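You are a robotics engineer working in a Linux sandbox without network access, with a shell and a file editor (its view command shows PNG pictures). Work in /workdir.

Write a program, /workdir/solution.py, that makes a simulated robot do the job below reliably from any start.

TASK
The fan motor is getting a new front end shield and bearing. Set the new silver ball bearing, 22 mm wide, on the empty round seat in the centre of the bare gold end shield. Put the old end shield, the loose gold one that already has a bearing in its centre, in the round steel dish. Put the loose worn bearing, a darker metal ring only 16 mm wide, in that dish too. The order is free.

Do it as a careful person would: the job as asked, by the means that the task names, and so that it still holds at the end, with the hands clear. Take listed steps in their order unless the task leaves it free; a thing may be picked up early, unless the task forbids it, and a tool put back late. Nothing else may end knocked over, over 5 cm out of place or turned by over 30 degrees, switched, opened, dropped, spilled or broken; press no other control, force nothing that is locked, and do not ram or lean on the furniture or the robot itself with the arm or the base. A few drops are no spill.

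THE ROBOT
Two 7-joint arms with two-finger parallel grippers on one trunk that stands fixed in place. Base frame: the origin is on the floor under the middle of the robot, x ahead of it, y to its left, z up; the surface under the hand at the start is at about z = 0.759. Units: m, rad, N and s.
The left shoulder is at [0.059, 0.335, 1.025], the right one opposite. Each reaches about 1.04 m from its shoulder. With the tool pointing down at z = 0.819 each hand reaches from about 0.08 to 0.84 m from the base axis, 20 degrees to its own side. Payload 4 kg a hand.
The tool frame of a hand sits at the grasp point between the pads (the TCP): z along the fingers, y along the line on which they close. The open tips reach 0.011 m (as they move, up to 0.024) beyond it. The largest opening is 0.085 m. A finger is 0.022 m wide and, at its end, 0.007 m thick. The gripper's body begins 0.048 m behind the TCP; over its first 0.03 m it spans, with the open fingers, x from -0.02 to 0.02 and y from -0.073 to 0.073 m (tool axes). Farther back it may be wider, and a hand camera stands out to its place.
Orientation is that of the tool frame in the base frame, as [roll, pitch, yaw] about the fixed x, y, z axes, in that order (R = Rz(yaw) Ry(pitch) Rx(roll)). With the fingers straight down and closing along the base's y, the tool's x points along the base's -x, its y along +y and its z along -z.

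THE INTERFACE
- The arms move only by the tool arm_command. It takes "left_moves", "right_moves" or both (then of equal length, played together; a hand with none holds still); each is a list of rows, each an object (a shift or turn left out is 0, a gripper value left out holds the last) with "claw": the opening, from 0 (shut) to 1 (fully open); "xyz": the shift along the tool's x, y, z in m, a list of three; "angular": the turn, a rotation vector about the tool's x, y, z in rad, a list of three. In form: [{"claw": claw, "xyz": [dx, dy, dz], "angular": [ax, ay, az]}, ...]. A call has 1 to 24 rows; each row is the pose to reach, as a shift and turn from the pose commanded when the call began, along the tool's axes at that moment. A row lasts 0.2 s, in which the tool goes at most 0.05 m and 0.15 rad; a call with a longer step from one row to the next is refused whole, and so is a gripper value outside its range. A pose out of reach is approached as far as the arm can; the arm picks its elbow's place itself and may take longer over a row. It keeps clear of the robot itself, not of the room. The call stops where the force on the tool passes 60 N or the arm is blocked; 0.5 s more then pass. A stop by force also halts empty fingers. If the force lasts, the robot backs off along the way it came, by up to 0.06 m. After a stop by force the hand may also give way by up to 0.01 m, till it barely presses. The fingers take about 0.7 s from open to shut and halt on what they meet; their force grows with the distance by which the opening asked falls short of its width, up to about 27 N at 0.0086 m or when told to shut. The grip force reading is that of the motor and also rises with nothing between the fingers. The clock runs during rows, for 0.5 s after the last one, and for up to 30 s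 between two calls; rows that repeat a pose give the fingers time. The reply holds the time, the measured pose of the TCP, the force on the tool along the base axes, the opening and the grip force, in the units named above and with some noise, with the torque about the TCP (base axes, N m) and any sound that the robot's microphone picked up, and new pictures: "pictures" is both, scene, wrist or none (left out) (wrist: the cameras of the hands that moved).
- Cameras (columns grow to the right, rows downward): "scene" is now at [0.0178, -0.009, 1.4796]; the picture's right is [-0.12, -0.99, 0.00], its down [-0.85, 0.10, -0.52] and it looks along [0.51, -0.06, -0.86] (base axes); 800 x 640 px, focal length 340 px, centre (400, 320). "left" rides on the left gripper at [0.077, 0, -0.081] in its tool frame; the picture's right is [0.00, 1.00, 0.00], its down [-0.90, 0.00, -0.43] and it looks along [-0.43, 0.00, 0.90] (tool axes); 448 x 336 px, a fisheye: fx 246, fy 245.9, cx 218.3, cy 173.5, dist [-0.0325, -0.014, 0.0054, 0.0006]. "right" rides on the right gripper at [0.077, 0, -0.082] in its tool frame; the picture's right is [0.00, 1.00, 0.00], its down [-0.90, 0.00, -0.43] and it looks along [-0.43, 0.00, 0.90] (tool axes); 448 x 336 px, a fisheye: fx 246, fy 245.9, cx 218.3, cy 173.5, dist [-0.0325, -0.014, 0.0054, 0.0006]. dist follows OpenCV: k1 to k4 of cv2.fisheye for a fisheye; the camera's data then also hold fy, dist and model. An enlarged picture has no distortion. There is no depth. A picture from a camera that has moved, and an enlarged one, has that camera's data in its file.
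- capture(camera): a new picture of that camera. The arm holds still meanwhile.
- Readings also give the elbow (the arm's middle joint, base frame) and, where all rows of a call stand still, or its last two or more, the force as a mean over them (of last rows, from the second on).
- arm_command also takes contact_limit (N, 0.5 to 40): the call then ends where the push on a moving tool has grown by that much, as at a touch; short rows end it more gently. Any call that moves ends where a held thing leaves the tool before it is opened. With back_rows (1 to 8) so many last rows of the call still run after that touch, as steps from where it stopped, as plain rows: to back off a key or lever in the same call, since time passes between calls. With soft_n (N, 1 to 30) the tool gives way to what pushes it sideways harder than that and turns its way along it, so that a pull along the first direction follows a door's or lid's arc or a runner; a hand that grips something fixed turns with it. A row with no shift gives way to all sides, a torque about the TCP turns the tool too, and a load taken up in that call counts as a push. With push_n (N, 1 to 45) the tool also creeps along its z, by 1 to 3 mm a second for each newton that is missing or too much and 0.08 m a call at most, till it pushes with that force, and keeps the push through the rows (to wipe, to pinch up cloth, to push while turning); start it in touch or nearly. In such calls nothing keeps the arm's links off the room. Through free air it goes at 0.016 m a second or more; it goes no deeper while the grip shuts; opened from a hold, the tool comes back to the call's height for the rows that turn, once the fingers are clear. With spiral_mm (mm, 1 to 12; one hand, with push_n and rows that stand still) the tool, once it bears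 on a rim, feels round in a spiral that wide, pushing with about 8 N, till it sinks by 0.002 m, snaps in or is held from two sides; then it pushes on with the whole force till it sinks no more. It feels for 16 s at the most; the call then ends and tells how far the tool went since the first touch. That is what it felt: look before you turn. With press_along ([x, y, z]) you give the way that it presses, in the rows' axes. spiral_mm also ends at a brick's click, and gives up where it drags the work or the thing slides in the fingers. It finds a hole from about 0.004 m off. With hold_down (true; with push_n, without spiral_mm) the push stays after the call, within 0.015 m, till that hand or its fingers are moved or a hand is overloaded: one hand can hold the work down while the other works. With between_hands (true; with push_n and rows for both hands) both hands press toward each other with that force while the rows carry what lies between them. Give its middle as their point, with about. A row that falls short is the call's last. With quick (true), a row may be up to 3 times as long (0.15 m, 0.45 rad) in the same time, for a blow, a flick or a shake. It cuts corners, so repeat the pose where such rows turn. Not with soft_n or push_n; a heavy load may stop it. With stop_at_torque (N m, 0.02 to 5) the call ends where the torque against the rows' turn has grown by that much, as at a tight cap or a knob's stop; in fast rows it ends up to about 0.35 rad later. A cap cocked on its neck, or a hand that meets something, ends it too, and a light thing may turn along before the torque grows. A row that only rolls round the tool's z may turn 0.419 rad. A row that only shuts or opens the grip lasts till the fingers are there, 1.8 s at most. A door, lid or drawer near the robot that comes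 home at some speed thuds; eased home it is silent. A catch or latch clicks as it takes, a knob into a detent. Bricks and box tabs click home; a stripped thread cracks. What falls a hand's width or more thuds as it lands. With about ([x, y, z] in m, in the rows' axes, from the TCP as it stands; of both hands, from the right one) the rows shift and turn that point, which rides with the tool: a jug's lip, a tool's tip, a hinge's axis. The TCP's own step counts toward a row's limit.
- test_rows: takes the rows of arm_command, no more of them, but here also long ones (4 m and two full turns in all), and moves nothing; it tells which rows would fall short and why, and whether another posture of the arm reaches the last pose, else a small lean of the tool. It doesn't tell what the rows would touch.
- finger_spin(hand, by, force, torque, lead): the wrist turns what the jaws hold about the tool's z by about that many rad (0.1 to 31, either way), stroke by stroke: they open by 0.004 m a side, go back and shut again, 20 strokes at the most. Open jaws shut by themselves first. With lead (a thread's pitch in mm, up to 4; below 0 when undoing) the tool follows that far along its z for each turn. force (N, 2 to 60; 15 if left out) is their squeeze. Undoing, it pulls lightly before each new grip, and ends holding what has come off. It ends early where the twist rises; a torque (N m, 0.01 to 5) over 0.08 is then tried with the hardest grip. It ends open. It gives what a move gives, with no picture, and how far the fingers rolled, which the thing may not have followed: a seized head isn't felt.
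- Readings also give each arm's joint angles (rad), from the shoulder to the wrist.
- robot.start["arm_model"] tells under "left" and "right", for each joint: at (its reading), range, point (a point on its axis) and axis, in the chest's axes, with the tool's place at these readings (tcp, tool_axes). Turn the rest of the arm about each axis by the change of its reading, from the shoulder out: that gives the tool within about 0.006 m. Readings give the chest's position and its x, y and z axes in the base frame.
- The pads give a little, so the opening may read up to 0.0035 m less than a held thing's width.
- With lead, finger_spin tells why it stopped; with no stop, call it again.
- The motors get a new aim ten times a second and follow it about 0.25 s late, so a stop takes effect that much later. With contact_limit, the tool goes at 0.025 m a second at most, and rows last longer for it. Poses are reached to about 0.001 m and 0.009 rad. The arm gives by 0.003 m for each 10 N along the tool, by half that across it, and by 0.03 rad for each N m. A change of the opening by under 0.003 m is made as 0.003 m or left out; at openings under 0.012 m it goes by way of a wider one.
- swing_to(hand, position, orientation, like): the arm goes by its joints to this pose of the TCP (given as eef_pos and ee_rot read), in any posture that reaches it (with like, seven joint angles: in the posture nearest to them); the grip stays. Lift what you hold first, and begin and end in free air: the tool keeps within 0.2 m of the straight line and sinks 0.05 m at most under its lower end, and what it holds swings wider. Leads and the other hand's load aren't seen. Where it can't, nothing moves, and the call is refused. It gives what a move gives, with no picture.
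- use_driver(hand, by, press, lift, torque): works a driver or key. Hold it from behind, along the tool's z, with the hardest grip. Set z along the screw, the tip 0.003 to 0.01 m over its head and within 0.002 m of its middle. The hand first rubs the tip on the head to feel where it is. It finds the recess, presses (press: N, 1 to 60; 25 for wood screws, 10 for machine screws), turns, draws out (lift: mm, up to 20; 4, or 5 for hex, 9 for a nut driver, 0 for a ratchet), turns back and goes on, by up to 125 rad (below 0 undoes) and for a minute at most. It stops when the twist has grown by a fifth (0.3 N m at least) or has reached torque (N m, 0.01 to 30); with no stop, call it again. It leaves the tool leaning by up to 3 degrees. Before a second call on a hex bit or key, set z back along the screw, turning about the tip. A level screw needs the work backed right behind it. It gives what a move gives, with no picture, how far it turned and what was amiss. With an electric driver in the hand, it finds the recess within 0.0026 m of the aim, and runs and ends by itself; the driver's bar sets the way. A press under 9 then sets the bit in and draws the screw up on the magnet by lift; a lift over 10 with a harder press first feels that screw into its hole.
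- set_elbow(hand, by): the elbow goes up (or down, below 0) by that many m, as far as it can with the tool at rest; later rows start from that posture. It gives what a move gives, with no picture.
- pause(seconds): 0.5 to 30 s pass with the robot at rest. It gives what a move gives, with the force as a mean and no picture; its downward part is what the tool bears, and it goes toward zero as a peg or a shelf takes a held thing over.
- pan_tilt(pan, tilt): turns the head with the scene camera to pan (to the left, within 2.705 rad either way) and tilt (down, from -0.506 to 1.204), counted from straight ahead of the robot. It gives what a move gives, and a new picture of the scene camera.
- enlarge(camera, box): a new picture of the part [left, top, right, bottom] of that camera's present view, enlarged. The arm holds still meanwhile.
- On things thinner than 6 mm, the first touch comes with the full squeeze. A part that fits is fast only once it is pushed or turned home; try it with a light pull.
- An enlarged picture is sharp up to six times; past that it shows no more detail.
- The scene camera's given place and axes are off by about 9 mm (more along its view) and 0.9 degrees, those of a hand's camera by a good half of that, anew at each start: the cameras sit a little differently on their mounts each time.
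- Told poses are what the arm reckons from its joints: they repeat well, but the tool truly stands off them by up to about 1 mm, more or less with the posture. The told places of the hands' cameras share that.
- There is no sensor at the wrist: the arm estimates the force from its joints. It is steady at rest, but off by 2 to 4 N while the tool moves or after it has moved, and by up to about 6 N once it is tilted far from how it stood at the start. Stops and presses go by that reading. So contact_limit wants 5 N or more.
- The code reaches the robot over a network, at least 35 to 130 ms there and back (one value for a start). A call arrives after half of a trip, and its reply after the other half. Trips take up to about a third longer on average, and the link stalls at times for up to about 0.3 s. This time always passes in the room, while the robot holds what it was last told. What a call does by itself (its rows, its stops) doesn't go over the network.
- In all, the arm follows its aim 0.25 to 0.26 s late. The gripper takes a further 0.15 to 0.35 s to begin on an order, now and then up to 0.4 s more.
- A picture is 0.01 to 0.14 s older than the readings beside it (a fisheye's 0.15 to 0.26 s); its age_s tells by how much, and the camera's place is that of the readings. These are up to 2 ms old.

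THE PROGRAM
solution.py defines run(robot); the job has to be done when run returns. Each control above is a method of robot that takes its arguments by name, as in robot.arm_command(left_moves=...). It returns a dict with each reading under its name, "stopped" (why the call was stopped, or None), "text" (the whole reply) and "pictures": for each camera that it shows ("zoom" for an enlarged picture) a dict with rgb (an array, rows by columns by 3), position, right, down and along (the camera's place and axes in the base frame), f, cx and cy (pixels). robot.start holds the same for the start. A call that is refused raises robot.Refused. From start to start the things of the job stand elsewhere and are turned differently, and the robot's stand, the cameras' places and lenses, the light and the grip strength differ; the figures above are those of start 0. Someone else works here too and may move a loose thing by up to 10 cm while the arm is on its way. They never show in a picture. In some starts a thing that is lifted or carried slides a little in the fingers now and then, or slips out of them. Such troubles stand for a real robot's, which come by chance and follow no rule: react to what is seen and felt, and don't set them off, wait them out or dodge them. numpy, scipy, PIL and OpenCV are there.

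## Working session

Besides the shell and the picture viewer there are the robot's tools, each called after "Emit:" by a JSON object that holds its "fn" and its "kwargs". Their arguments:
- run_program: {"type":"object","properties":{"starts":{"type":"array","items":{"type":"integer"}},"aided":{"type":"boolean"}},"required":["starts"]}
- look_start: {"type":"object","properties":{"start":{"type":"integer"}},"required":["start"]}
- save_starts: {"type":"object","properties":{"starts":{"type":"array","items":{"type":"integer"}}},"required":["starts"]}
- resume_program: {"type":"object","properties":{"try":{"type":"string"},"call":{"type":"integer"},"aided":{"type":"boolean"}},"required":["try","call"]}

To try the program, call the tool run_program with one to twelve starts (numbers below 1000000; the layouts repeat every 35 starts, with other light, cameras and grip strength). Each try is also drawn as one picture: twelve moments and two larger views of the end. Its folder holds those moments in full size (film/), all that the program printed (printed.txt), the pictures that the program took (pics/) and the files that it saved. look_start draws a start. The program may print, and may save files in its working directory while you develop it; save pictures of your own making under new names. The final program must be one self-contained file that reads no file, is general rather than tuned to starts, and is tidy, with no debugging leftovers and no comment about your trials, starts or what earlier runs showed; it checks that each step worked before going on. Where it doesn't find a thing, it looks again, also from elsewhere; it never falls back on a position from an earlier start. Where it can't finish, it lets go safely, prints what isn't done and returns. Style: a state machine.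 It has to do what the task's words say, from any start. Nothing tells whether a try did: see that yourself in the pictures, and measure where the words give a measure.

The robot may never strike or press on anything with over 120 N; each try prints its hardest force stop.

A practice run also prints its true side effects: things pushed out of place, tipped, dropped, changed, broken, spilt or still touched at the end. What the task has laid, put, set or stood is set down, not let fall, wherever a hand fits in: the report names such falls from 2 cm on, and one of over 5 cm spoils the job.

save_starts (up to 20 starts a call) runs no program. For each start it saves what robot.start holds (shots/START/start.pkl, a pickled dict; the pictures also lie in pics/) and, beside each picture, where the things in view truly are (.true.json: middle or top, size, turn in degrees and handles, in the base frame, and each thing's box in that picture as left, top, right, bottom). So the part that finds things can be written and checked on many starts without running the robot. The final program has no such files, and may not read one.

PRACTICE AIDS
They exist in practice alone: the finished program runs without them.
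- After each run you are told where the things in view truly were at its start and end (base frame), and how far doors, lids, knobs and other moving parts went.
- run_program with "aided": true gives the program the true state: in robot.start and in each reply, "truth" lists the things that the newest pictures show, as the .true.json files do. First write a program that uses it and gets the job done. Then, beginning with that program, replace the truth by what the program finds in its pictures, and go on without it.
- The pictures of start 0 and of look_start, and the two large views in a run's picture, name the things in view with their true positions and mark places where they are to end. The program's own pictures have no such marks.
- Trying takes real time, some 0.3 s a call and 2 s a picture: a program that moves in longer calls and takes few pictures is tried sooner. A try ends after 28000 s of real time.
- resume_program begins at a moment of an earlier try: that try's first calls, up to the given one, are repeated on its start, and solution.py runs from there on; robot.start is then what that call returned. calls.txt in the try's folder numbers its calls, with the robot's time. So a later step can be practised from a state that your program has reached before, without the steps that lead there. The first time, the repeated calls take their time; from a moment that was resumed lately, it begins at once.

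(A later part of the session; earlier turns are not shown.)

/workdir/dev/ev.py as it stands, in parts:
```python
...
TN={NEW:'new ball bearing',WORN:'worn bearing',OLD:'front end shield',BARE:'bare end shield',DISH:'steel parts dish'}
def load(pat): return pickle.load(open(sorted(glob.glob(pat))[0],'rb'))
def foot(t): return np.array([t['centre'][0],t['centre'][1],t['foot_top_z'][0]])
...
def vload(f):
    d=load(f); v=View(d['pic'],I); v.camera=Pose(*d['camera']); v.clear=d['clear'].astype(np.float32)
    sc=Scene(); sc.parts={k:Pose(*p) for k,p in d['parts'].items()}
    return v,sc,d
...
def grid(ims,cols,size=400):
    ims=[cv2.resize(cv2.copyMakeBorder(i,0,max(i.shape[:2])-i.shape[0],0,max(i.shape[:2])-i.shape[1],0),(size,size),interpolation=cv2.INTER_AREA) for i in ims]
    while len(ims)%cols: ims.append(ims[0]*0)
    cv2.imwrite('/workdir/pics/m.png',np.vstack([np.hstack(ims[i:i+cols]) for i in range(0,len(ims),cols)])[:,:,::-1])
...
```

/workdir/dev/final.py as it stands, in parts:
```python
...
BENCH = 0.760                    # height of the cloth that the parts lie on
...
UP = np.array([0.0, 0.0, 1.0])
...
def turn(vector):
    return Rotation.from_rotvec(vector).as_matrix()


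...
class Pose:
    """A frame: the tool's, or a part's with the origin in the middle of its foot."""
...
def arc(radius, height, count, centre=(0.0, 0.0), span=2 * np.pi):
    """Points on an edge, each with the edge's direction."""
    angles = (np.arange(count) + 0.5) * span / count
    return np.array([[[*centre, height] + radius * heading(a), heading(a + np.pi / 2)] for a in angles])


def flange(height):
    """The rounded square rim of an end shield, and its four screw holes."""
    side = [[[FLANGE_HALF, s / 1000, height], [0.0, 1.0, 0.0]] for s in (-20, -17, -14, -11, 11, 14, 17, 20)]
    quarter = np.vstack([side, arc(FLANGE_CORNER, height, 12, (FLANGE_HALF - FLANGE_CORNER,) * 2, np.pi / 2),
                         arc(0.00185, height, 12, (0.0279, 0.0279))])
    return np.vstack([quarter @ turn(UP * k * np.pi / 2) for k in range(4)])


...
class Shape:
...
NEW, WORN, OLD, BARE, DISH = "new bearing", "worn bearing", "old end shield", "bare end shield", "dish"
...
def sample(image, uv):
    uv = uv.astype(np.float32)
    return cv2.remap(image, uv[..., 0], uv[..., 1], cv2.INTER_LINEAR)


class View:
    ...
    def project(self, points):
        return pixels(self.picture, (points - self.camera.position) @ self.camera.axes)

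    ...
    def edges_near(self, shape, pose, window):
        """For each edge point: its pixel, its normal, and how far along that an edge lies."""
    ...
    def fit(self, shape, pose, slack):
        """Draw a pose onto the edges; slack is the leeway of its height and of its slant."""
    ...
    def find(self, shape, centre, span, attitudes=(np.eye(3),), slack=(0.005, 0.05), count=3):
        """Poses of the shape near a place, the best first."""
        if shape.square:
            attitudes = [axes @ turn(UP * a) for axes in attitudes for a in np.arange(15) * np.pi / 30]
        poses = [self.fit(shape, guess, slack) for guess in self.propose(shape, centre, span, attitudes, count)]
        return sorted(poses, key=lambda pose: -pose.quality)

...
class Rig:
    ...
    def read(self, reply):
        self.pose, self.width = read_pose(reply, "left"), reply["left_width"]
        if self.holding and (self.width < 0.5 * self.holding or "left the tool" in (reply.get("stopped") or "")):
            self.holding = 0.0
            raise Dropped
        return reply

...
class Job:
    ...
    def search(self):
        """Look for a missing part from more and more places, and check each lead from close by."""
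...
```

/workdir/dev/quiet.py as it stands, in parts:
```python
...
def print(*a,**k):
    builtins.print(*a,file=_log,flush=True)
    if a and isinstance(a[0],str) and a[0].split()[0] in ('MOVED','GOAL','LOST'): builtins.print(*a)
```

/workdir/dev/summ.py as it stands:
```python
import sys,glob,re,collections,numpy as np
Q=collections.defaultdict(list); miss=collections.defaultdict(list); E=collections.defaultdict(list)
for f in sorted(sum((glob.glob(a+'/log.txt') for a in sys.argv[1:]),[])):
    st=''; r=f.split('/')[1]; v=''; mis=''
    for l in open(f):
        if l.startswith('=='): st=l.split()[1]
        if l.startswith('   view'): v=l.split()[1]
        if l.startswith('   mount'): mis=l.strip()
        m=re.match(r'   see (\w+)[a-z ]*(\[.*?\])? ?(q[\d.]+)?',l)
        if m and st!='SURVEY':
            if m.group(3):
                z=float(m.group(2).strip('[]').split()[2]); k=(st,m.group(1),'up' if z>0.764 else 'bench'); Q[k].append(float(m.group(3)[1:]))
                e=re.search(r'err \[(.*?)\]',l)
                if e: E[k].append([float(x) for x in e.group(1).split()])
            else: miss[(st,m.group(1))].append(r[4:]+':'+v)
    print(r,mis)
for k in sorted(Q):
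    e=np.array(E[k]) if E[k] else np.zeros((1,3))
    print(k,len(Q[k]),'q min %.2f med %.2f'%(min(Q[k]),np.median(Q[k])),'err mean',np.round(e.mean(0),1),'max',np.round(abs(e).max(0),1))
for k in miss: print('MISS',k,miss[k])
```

View /workdir/pics/m.png

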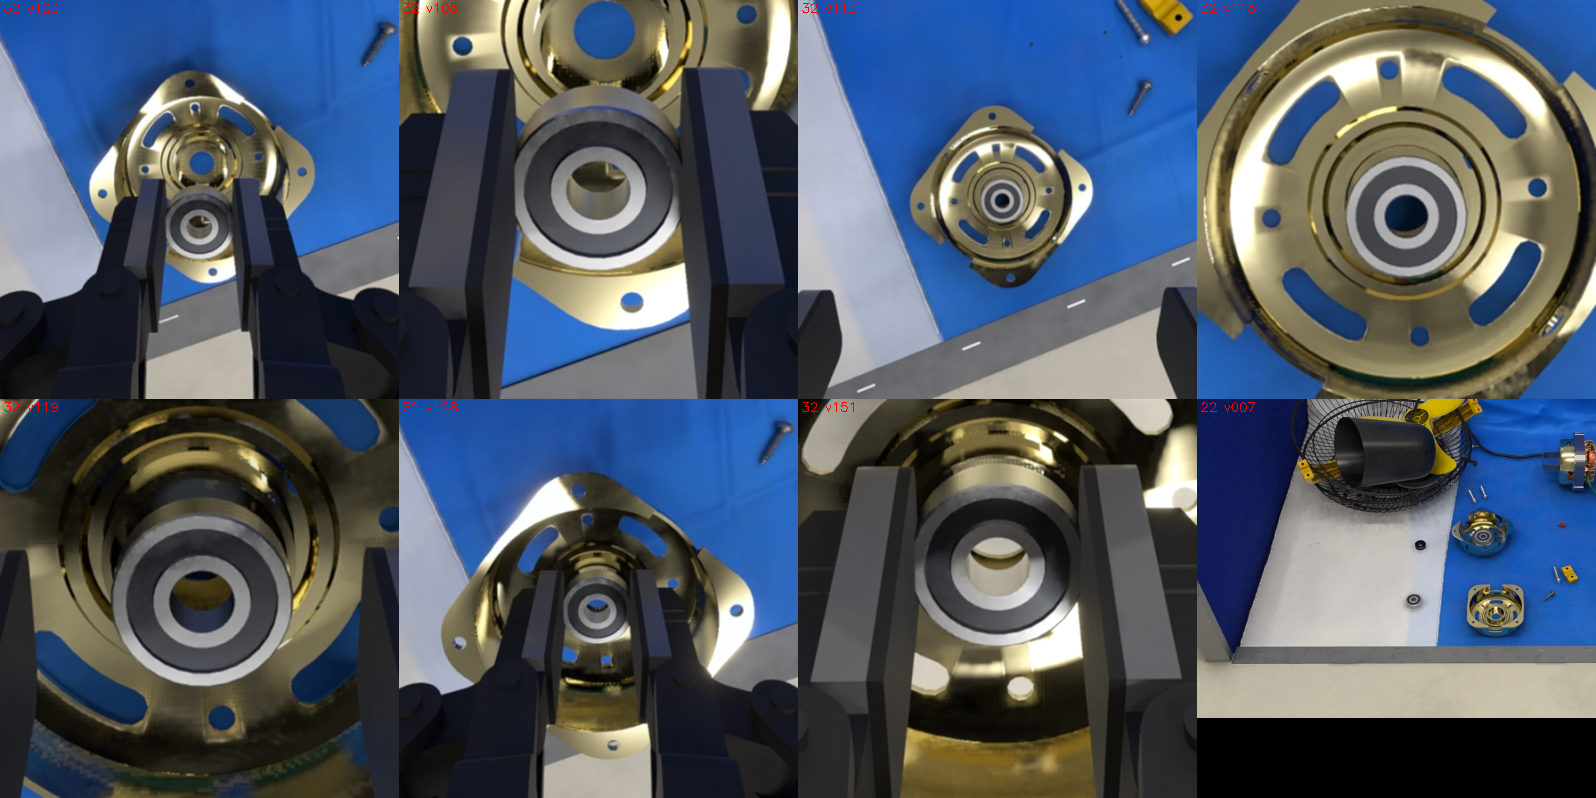

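```bash
cd /workdir; python3 - <<'E'
import glob,re,numpy as np
for f in sorted(glob.glob('runs/01[012]_*/log.txt')):
    L=open(f).read().split('\n'); 
    for i,l in enumerate(L):
        if l.startswith('== SET_DOWN new'):
            blk=L[i:i+22]
            hold=[x for x in blk if 'hold' in x][:1]; plan=[x for x in blk if 'release plan' in x][:1]; st=[x for x in blk if 'stopped' in x][:1]
            sees=[x for x in blk if 'see ' in x and '[' in x][:2]
            if not(hold and plan and st and len(sees)==2): continue
            v=lambda s:np.array([float(x) for x in re.search(r'\[(.*?)\]',s).group(1).split()])
            print(f[5:17].ljust(12),v(hold[0]),re.search(r'slant \S+',hold[0]).group(0),'touch-plan',np.round(1000*(v(st[0])-v(plan[0])),1),'f',re.search(r'f (\[.*?\])',st[0]).group(1),'rest',np.round(1000*(v(sees[1])-v(sees[0])),1),sees[1][-8:])
E
for s in 14 18 12; do awk '/INJECTED drop new/{f=1} f' runs/011_start$s/log.txt | grep -v '^   #' | cut -c1-150 | head -12; done
```

```text
010_start1/l [-6.2  0.4 26.1] slant 0.4 touch-plan [ 0.3 -0.1  0.5] f [ 1. -0.  0.] rest [-0.2 -0.2  7.2] ] tilt 0
010_start15/ [-5.9 -0.7 25.5] slant 0.7 touch-plan [-0.3 -0.4  0.4] f [ 2. -0.  2.] rest [-0.1  0.   7.2] ] tilt 0
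010_start3/l [-5.4  0.5 25.6] slant 0.1 touch-plan [0.3 0.6 0.4] f [-0.  1.  0.] rest [-0.2 -0.1  7.2] ] tilt 0
010_start4/l [-5.9  0.1 26.2] slant 0.6 touch-plan [ 0.2  0.  -0.1] f [ 1. -0. -1.] rest [0.  0.  7.2] ] tilt 0
010_start5/l [-6.3  0.4 26.6] slant 0.1 touch-plan [-0.2 -0.1  0.6] f [1. 2. 1.] rest [0.  0.  7.2] ] tilt 0
010_start6/l [-6.1  0.3 26.6] slant 0.4 touch-plan [0.2 0.4 0.5] f [-1.  0.  1.] rest [-0.2  0.   7.2] ] tilt 0
010_start8/l [-6.5  0.3 27.1] slant 0.2 touch-plan [ 0.7 -0.5  0.4] f [2. 2. 1.] rest [-0.1 -0.1  7.2] ] tilt 0
010_start9/l [-6.2 -0.4 26.1] slant 0.9 touch-plan [-0.1 -0.3  0.6] f [-0.  1.  1.] rest [-0.1 -0.2  7.2] ] tilt 0
011_start10/ [ 1.5  0.5 26.4] slant 0.8 touch-plan [-0.7 -0.1 -0.1] f [-0. -2. -0.] rest [-0.2  0.   7.2] ] tilt 0
011_start12/ [-6.5  0.2 26.1] slant 0.3 touch-plan [ 0.2 -0.9 -0.6] f [-2.  1.  2.] rest [-0.2  0.1  7.2] ] tilt 0
011_start14/ [-5.8  1.  25.2] slant 1.1 touch-plan [ 0.5  0.1 -0.1] f [-2.  0.  3.] rest [-0.1  0.   7.2] ] tilt 0
012_start19/ [-5.9 -0.3 26.3] slant 0.5 touch-plan [ 0.2 -0.3 -0.1] f [ 1. -0.  1.] rest [-0.1  0.   7.2] ] tilt 0
012_start21/ [-6.   0.1 25.9] slant 0.3 touch-plan [ 0.1 -0.4  0.4] f [0. 0. 2.] rest [-0.1  0.   7.2] ] tilt 0
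012_start23/ [-6.4  0.1 26.6] slant 0.3 touch-plan [ 0.3  0.6 -0.4] f [-0. -0.  0.] rest [-0.2  0.   7.2] ] tilt 0
012_start24/ [-5.9  0.1 25.1] slant 0.3 touch-plan [-0.2 -0.1  0.4] f [1. 0. 2.] rest [-0.1  0.   7.2] ] tilt 0
012_start25/ [-5.8 -0.6 27.3] slant 1.0 touch-plan [-0.2 -0.5  0. ] f [-1. -0. -1.] rest [-0.2  0.1  7.2] ] tilt 0
012_start28/ [-5.9  0.  26.4] slant 0.6 touch-plan [ 0.2  0.7 -0.3] f [-1. -0.  0.] rest [-0.2  0.   7.2] ] tilt 0
012_start29/ [-6.5 -0.3 25.8] slant 0.3 touch-plan [ 0.  -0.6  0.4] f [ 2.  2. -0.] rest [-0.2  0.   7.2] ] tilt 0
012_start30/ [-6.1 -0.6 26.2] slant 0.9 touch-plan [-0.2 -0.2 -0.3] f [-0. -2.  0.] rest [-0.1  0.   7.2] ] tilt 0
012_start32/ [-6.6 -0.7 25.9] slant 0.7 touch-plan [ 0.2 -0.3  0.2] f [-0. -2.  2.] rest [-2.2  0.4  7.2] ] tilt 3
012_start34/ [-6.9  0.3 25.4] slant 0.2 touch-plan [0.5 0.1 0.4] f [-2. -1.  1.] rest [-0.2  0.   7.2] ] tilt 0
   INJECTED drop new bearing 0.012 [0.5879 0.1101 0.815 ]
   !! Dropped ()
== RECOVER new bearing t179 #112
== CHOOSE new bearing t180 #113
== INSPECT new bearing t180 #113
   view v116 left [0.587 0.1   0.784] 0.085
   see bare end shield [0.5866 0.0998 0.76  ] q0.88 sl0 err [-0.4 -0.2 -0. ] tilt 0
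   view v118 left [0.587 0.11  0.767] 0.031
   see new bearing [0.587  0.1098 0.7672] q0.97 sl0 err [-1.  -0.2 -0.8] tilt 0
== GRASP new bearing t184 #118
   grasp plan new bearing cost 18.1 open 0.036 [0.587  0.1083 0.7941] tilt 16 az -92
   view v122 left [0.587 0.11  0.774] 0.023
   INJECTED drop new bearing 0.003 [0.696 0.031 0.815]
   !! Dropped ()
== RECOVER new bearing t307 #177
== CHOOSE new bearing t308 #178
== INSPECT new bearing t308 #178
   view v181 left [0.696 0.029 0.784] 0.085
   see bare end shield [0.6955 0.0299 0.76  ] q0.95 sl0 err [ 0.5 -0.1  0. ] tilt 0
   view v183 left [0.696 0.032 0.767] 0.031
   see new bearing [0.6953 0.0298 0.7672] q1.00 sl0 err [ 0.3 -0.2  0.2] tilt 0
== CHOOSE new bearing t312 #183
== INSPECT old end shield t312 #183
   view v186 left [ 0.716 -0.17   0.802] 0.114
   INJECTED drop new bearing 0.034 [0.6992 0.0616 0.815 ]
   !! Dropped ()
== RECOVER new bearing t430 #241
== CHOOSE new bearing t431 #242
== INSPECT new bearing t431 #242
   view v245 left [0.695 0.03  0.783] 0.085
   see bare end shield [0.6945 0.0297 0.76  ] q0.87 sl0 err [-0.5 -0.3 -0. ] tilt 0
   view v247 left [0.7   0.061 0.767] 0.031
   see new bearing [0.6993 0.062  0.7836] q0.93 sl0 err [-0.7 -0.  -0.4] tilt 0
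== GRASP new bearing t436 #247
   grasp plan new bearing cost 4.5 open 0.036 [0.6977 0.0618 0.8104] tilt 16 az -0
   view v251 left [0.699 0.062 0.791] 0.023
```

```bash
cd /workdir; for s in 21 24 26 29; do echo "## $s"; grep -B4 -A0 '!! Dropped' runs/012_start$s/log.txt | cut -c1-200;  grep -A9 '!! Dropped' runs/012_start$s/log.txt | grep -v '^   #' | grep 'see [on]'; done; grep -h 'hold \[' runs/01[02]_*/log.txt | cut -c4-60 | awk '{k=$0; print}' | sort | awk 'NR%1==0' | head -0; grep -v '^   #' runs/012_start26/log.txt | awk '/Dropped/{f=1} f' | grep 'see new.*\[' | head -8
```

```text
## 21
   see old end shield [0.7905 0.1018 0.76  ] q0.93 sl0 err [0.5 0.8 0. ] tilt 0
   #60 t106.6 arm 13 8 [0.7844 0.1065 0.7881] rot [-0.64 -0.66] w 0.0853 f [ 1. -1.  0.] q6 0.29 el [0.43 0.36 1.22] 
   #61 t108.3 arm 3  [0.7843 0.1063 0.7883] rot [-0.64 -0.66] w 0.0694 f [ 1. -1.  0.] q6 0.29 el [0.43 0.36 1.22] 
   #62 t110.3 arm 5  [0.7846 0.1065 0.8425] rot [-0.64 -0.66] w 0.0105 f [1. 0. 0.] q6 0.40 el [0.41 0.37 1.25] stopped in row 5 (left hand): the held thing left the tool; the commanded pose is now th
   !! Dropped ()
## 24
   #69 t114.2 arm 5  [0.7832 0.1054 0.8433] rot [-0.64 -0.66] w 0.0693 f [-1. -1. -0.] q6 0.40 el [0.41 0.37 1.25] 
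== CARRY old end shield t114 #69
   release plan old end shield cost 6.1 open 0.080 [ 0.6497 -0.1085  0.8012] tilt 36 az -37
   #70 t117.0 arm 14  [ 0.6985 -0.0248  0.841 ] rot [-0.64 -0.65] w 0.0 f [-2. -2.  0.] q6 0.22 el [0.37 0.24 1.29] stopped in row 9 (left hand): the held thing left the tool; the commanded pose is no
   !! Dropped ()
--
   #99 t191.5 arm 5  [ 0.7539 -0.0328  0.8423] rot [-0.39  0.04] w 0.0693 f [-2. -1. -2.] q6 1.06 el [0.38 0.12 1.2 ] 
== CARRY old end shield t192 #99
   release plan old end shield cost 0.0 open 0.080 [ 0.6558 -0.1123  0.8018] tilt 28 az -37
   #100 t195.0 arm 14  [ 0.6563 -0.1117  0.8426] rot [-0.5  -0.65] w 0.0584 f [-1. -1.  1.] q6 0.51 el [0.35 0.17 1.28] stopped in row 14 (left hand): the held thing left the tool; the commanded pose 
   !! Dropped ()
   see old end shield [ 0.6589 -0.0987  0.774 ] q0.87 sl0 err [-0.1  0.3 -0. ] tilt 0
## 26
   #97 t150.0 arm 5 8 [0.6011 0.1333 0.7863] rot [-0.22 -0.36] w 0.0364 f [ 2. -1.  1.] q6 0.57 el [0.37 0.3  1.31] 
   #98 t150.7 arm 1  [0.6002 0.1336 0.787 ] rot [-0.22 -0.35] w 0.0364 f [ 2. -2.  2.] q6 0.56 el [0.37 0.3  1.31] 
   #99 t152.5 arm 3  [0.6002 0.1335 0.7873] rot [-0.21 -0.35] w 0.0212 f [ 4. -1.  1.] q6 0.58 el [0.37 0.3  1.31] 
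   #100 t154.3 arm 5  [0.5998 0.1338 0.8425] rot [-0.21 -0.35] w 0.0 f [ 0. -2.  1.] q6 0.71 el [0.34 0.31 1.34] stopped in row 5 (left hand): the held thing left the tool; the commanded pose is now t
   !! Dropped ()
## 29
   #65 t112.2 arm 5  [0.7837 0.0052 0.8428] rot [-0.64 -0.67] w 0.0693 f [ 5.  1. -1.] q6 0.45 el [0.42 0.3  1.23] 
== CARRY old end shield t112 #65
   release plan old end shield cost 3.2 open 0.080 [ 0.6499 -0.2076  0.8021] tilt 37 az -43
   #66 t114.3 arm 14  [ 0.7649 -0.0771  0.8432] rot [-0.64 -0.69] w 0.0156 f [5. 2. 0.] q6 0.48 el [0.42 0.24 1.23] stopped in row 5 (left hand): the held thing left the tool; the commanded pose is no
   !! Dropped ()
--
   #93 t190.3 arm 13 8 [ 0.7629 -0.0199  0.786 ] rot [-0.64 -0.57] w 0.0851 f [3. 1. 0.] q6 0.28 el [0.42 0.24 1.23] 
   #94 t191.1 arm 1  [ 0.7641 -0.0199  0.7879] rot [-0.64 -0.57] w 0.0851 f [3. 1. 1.] q6 0.28 el [0.42 0.24 1.23] 
   #95 t193.2 arm 3  [ 0.7641 -0.02    0.7883] rot [-0.64 -0.56] w 0.0693 f [3. 1. 1.] q6 0.28 el [0.42 0.24 1.23] 
   #96 t195.0 arm 5  [ 0.7636 -0.0196  0.8434] rot [-0.64 -0.57] w 0.046 f [5. 2. 0.] q6 0.38 el [0.4  0.25 1.26] stopped in row 5 (left hand): the held thing left the tool; the commanded pose is now 
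   !! Dropped ()
   see new bearing [0.5998 0.1212 0.7706] q0.56 sl0 err [ 0.8  2.2 10.6] tilt 180
   see new bearing [0.5985 0.119  0.76  ] q0.69 sl0 err [-0.5  0.  -0. ] tilt 180
   see new bearing [0.598 0.119 0.76 ] q0.61 sl0 err [-1. -0. -0.] tilt 180
   see new bearing [0.5985 0.1186 0.76  ] q0.58 sl0 err [-0.5 -0.4 -0. ] tilt 180
   see new bearing [0.5985 0.1191 0.76  ] q0.54 sl0 err [-0.5  0.1  0. ] tilt 180
   see new bearing [0.5982 0.1188 0.76  ] q0.68 sl0 err [-0.8 -0.2 -0. ] tilt 180
   see new bearing [0.5982 0.119  0.7647] q0.64 sl0 err [-0.8  0.   4.7] tilt 180
   see new bearing [0.598 0.119 0.76 ] q0.51 sl0 err [-1. -0.  0.] tilt 180
```

```bash
cd /workdir; cat > dev/m1.py <<'E'
exec(open('/workdir/dev/ev.py').read())
def plan(v,c,z,half,n=500):
    t=np.linspace(-half,half,n); g=np.stack(np.broadcast_arrays(c[0]+t,c[1]-t[:,None],z),-1)
    return sample(v.picture['rgb'],v.project(g))
def ring(v,c,r,z):
    sh=Shape(arc(r,z,90),0.0004,0.5,z,(r,r)); uv,n,o,f,vis=v.edges_near(sh,Pose(c),1.5)
    return (f&(abs(o)<1)).mean()
r='runs/011_start11/'
ims=[]
for f in ('v230','v234','v247','v256'):
    v,sc,d=vload(r+f+'.pkl'); c=foot(d['truth'][TN[NEW]]); c[2]=BENCH
    b=Shape(np.vstack([arc(0.00392,0.007,40),arc(0.0096,0.007,40)]),0.0004,0.5,0.007,(0.011,0.011))
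    p=v.find(b,c,0.004,slack=(1e-5,1e-4))[0]; print(f,p.position,p.quality)
    for z in (0.007,0.0058): print('  z',z,' '.join('%.1f:%.2f'%(x*1000,ring(v,p.position,x,z)) for x in np.arange(0.0034,0.0116,0.0002) if ring(v,p.position,x,z)>0.45))
    ims.append(plan(v,p.position,BENCH+0.007,0.0125))
for f in ('v154','v170','v173','v157'):
    v,sc,d=vload(r+f+'.pkl'); t=d['truth'][TN[OLD]]; c=foot(t); print(t)
    ims.append(plan(v,c,BENCH+(0.021 if f in('v154','v173') else 0.001),0.05))
grid(ims,4)
E
python3 dev/m1.py
```

```text
v230 [0.58915874 0.09862055 0.75999997] 0.5875
  z 0.007 3.8:1.00 4.0:1.00 9.0:0.71 9.2:0.71 9.4:0.50 10.8:0.67 11.0:1.00 11.2:0.62
  z 0.0058 3.8:0.94 4.0:1.00 9.0:0.53 9.2:0.76 9.4:0.53 11.0:1.00 11.2:1.00
v234 [0.58901216 0.09898763 0.76000003] 0.525
  z 0.007 3.8:0.51 4.0:1.00 9.2:0.97 10.8:0.46
  z 0.0058 
v247 [0.59946547 0.09935839 0.75999996] 0.5
  z 0.007 3.8:1.00 4.0:1.00 9.0:0.96 9.2:0.94 10.8:0.98 11.0:1.00 11.2:0.70
  z 0.0058 3.8:1.00 4.0:1.00 9.0:0.54 9.2:0.94 9.4:0.56 11.0:1.00 11.2:0.93
v256 [0.59946052 0.09972186 0.75999996] 0.5875
  z 0.007 3.8:1.00 4.0:1.00 9.0:0.73 9.2:0.78 9.4:0.48 10.8:0.99 11.0:0.99 11.2:0.57
  z 0.0058 3.8:1.00 4.0:1.00 9.0:0.60 9.2:0.74 9.4:0.73 10.8:0.46 11.0:1.00 11.2:1.00
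{'name': 'front end shield', 'centre': [0.537, -0.032, 0.772], 'size': [0.071, 0.071, 0.024], 'yaw': 116.0, 'tilt': 180, 'foot_top_z': [0.76, 0.784]}
{'name': 'front end shield', 'centre': [0.537, -0.032, 0.772], 'size': [0.071, 0.071, 0.024], 'yaw': 116.0, 'tilt': 180, 'foot_top_z': [0.76, 0.784]}
{'name': 'front end shield', 'centre': [0.537, -0.032, 0.772], 'size': [0.071, 0.071, 0.024], 'yaw': 116.0, 'tilt': 180, 'foot_top_z': [0.76, 0.784]}
{'name': 'front end shield', 'centre': [0.537, -0.032, 0.772], 'size': [0.071, 0.071, 0.024], 'yaw': 116.0, 'tilt': 180, 'foot_top_z': [0.76, 0.784]}
```

View /workdir/pics/m.png

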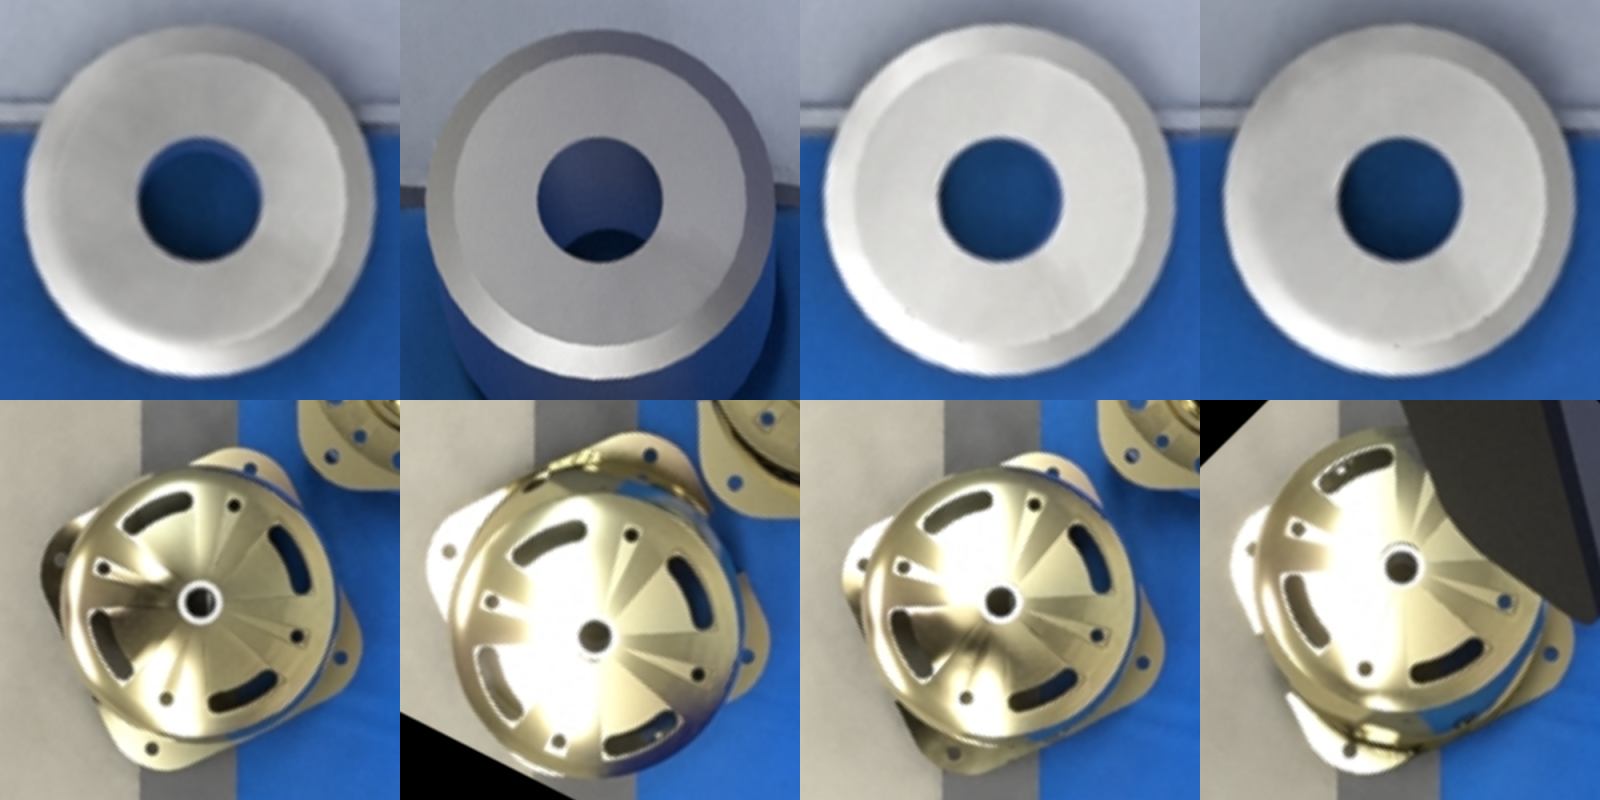

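```bash
cd /workdir; cat > dev/m2.py <<'E'
exec(open('/workdir/dev/ev.py').read())
r='runs/011_start11/'
V=[]
def quad(q): return np.vstack([q @ turn(UP*k*np.pi/2) for k in range(4)])
def score(e,tol=1.0):
    s=[]
    for v,p in V:
        uv,n,o,f,vis=v.edges_near(Shape(e,0.0008,0.5,0.024,(0,0)),p,1.5*tol); s.append((f&(abs(o)<tol)).sum()/max(1,vis.sum()))
    return np.mean(s)
for f in ('v154','v170','v173','v157','v142','v145','v185'):
    v,sc,d=vload(r+f+'.pkl'); t=d['truth'][TN[OLD]]; c=foot(t)
    sh=Shape(flange(0.001),0.0008,0.4,0.001,(0.035,0.035),square=True)
    p=v.fit(sh,Pose(c,turn(UP*np.radians(116))),(1e-5,1e-4)); print(f,p.position,np.degrees(p.yaw),p.quality); V.append((v,p))
V=V[:4]
res=[]
for z in np.arange(0.018,0.0245,0.0005):
    for rr in np.arange(0.021,0.030,0.00025):
        res.append((score(quad(arc(rr,z,8,span=0.5)@turn(UP*0.25))),rr,z))
res.sort(reverse=True); print([tuple(np.round(x,4)) for x in res if x[1]<0.025][:4]); print([tuple(np.round(x,4)) for x in res if x[1]>0.025][:4])
res=sorted([(score(arc(rr,z,24)),rr,z) for z in np.arange(0.021,0.0255,0.0005) for rr in np.arange(0.003,0.0055,0.0002)],reverse=True); print([tuple(np.round(x,4)) for x in res[:4]])
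res=sorted([(score(quad(arc(rr,z,8,(c,c)))),rr,c,z) for z in np.arange(0.020,0.0245,0.0005) for c in np.arange(0.0172,0.019,0.0002) for rr in (0.0013,0.0016,0.0019)],reverse=True); print([tuple(np.round(x,4)) for x in res[:4]])
E
python3 dev/m2.py | sed 's/np.float64//g'; grep -h 'hold \[' runs/01[02]_*/log.txt | grep -v 'start32' | awk '{print}' | cut -c9-48 | sort | uniq | awk 'NR%3==0' | head -40 | column -c 160
```

```text
v154 [ 0.53716318 -0.03274255  0.75999995] 115.58359141114158 0.84375
v170 [ 0.53642513 -0.03318442  0.75999997] 115.66273506895868 0.7295081967213115
v173 [ 0.53727387 -0.03262531  0.75999993] 115.4419997205859 0.8359375
v157 [ 0.53763296 -0.03239289  0.75999997] 115.4879454826602 0.7938144329896907
v142 [ 0.53702259 -0.03264024  0.76000001] 115.5881468455307 0.7887323943661971
v145 [ 0.53706574 -0.03241104  0.76000002] 115.70854472223915 0.8307692307692308
v185 [ 0.53681727 -0.03182521  0.76      ] 115.53257204342539 0.53125
[((0.9922), (0.023), (0.024)), ((0.9922), (0.023), (0.023)), ((0.9922), (0.0228), (0.0225)), ((0.9844), (0.023), (0.0235))]
[((0.974), (0.028), (0.022)), ((0.974), (0.028), (0.0215)), ((0.974), (0.0278), (0.0225)), ((0.974), (0.0278), (0.022))]
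[((1.0), (0.004), (0.022)), ((1.0), (0.004), (0.0215)), ((1.0), (0.004), (0.021)), ((1.0), (0.0038), (0.0225))]
[((1.0), (0.0016), (0.0182), (0.0225)), ((1.0), (0.0013), (0.0182), (0.023)), ((1.0), (0.0013), (0.0182), (0.0225)), ((0.9922), (0.0016), (0.0182), (0.022))]bash: column: command not found
```

```bash
cd /workdir; python3 dev/summ.py 'runs/010_*' 'runs/012_start1*' 'runs/012_start2[1345890]' 'runs/012_start3[04]' | grep -v mount | cut -c1-170; mkdir -p dev/v1; cp dev/p[1-6]*.py dev/trace.py dev/ev.py dev/final.py dev/v1/; python3 -c "
import pickle
s=pickle.load(open('shots/0/start.pkl','rb'))
for j in s['arm_model']['left']['joints'] if 'joints' in s['arm_model']['left'] else s['arm_model']['left']: print(j)
" | cut -c1-150
```

```text
('CARRY', 'bare', 'bench') 17 q min 0.69 med 0.83 err mean [-0.2 -0.  -0.2] max [1.3 1.4 0.9]
('CARRY', 'dish', 'bench') 34 q min 0.80 med 0.92 err mean [ 1.  -0.2  0. ] max [2.2 1.5 1.5]
('GRASP', 'new', 'bench') 17 q min 0.93 med 1.00 err mean [-0.  -0.1  0. ] max [0.9 1.3 0. ]
('GRASP', 'old', 'bench') 21 q min 0.79 med 0.84 err mean [-0.1  0.1 -0.3] max [1.7 1.9 1.3]
('GRASP', 'old', 'up') 1 q min 0.84 med 0.84 err mean [-1.7  0.5  6.6] max [1.7 0.5 6.6]
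('GRASP', 'worn', 'bench') 17 q min 0.92 med 0.97 err mean [-0.  -0.1  0. ] max [0.8 1.2 0. ]
('INSPECT', 'bare', 'bench') 34 q min 0.73 med 0.94 err mean [ 0.1 -0.2 -0.4] max [1.1 1.3 1.5]
('INSPECT', 'dish', 'bench') 126 q min 0.88 med 0.98 err mean [ 0.7 -0.2  0. ] max [1.9 2.  0. ]
('INSPECT', 'new', 'bench') 17 q min 0.96 med 1.00 err mean [-0.  -0.1  0. ] max [1.3 1.3 0. ]
('INSPECT', 'new', 'up') 17 q min 1.00 med 1.00 err mean [-0.1 -0.2 -0.2] max [1.3 0.9 1.3]
('INSPECT', 'old', 'bench') 22 q min 0.80 med 0.91 err mean [-0.2  0.2 -0.3] max [1.6 1.6 5.3]
('INSPECT', 'old', 'up') 34 q min 0.72 med 0.81 err mean [-0.   0.1 -0.9] max [1.3 1.7 2.7]
('INSPECT', 'worn', 'bench') 17 q min 0.83 med 0.96 err mean [ 0.  -0.1  0. ] max [1.  1.4 0. ]
('INSPECT', 'worn', 'up') 51 q min 0.91 med 0.96 err mean [-0.2 -0.   0. ] max [1.7 2.1 0. ]
('SEARCH', 'old', 'bench') 4 q min 0.88 med 0.90 err mean [-1.2 -0.2  2.5] max [1.5 0.6 5.6]
MISS ('INSPECT', 'old') ['start24:v077', 'start24:v077', 'start24:v080', 'start24:v080', 'start29:v073', 'start29:v073', 'start29:v076', 'start29:v076']
at
range
point
axis
slides
tcp
tool_axes
```

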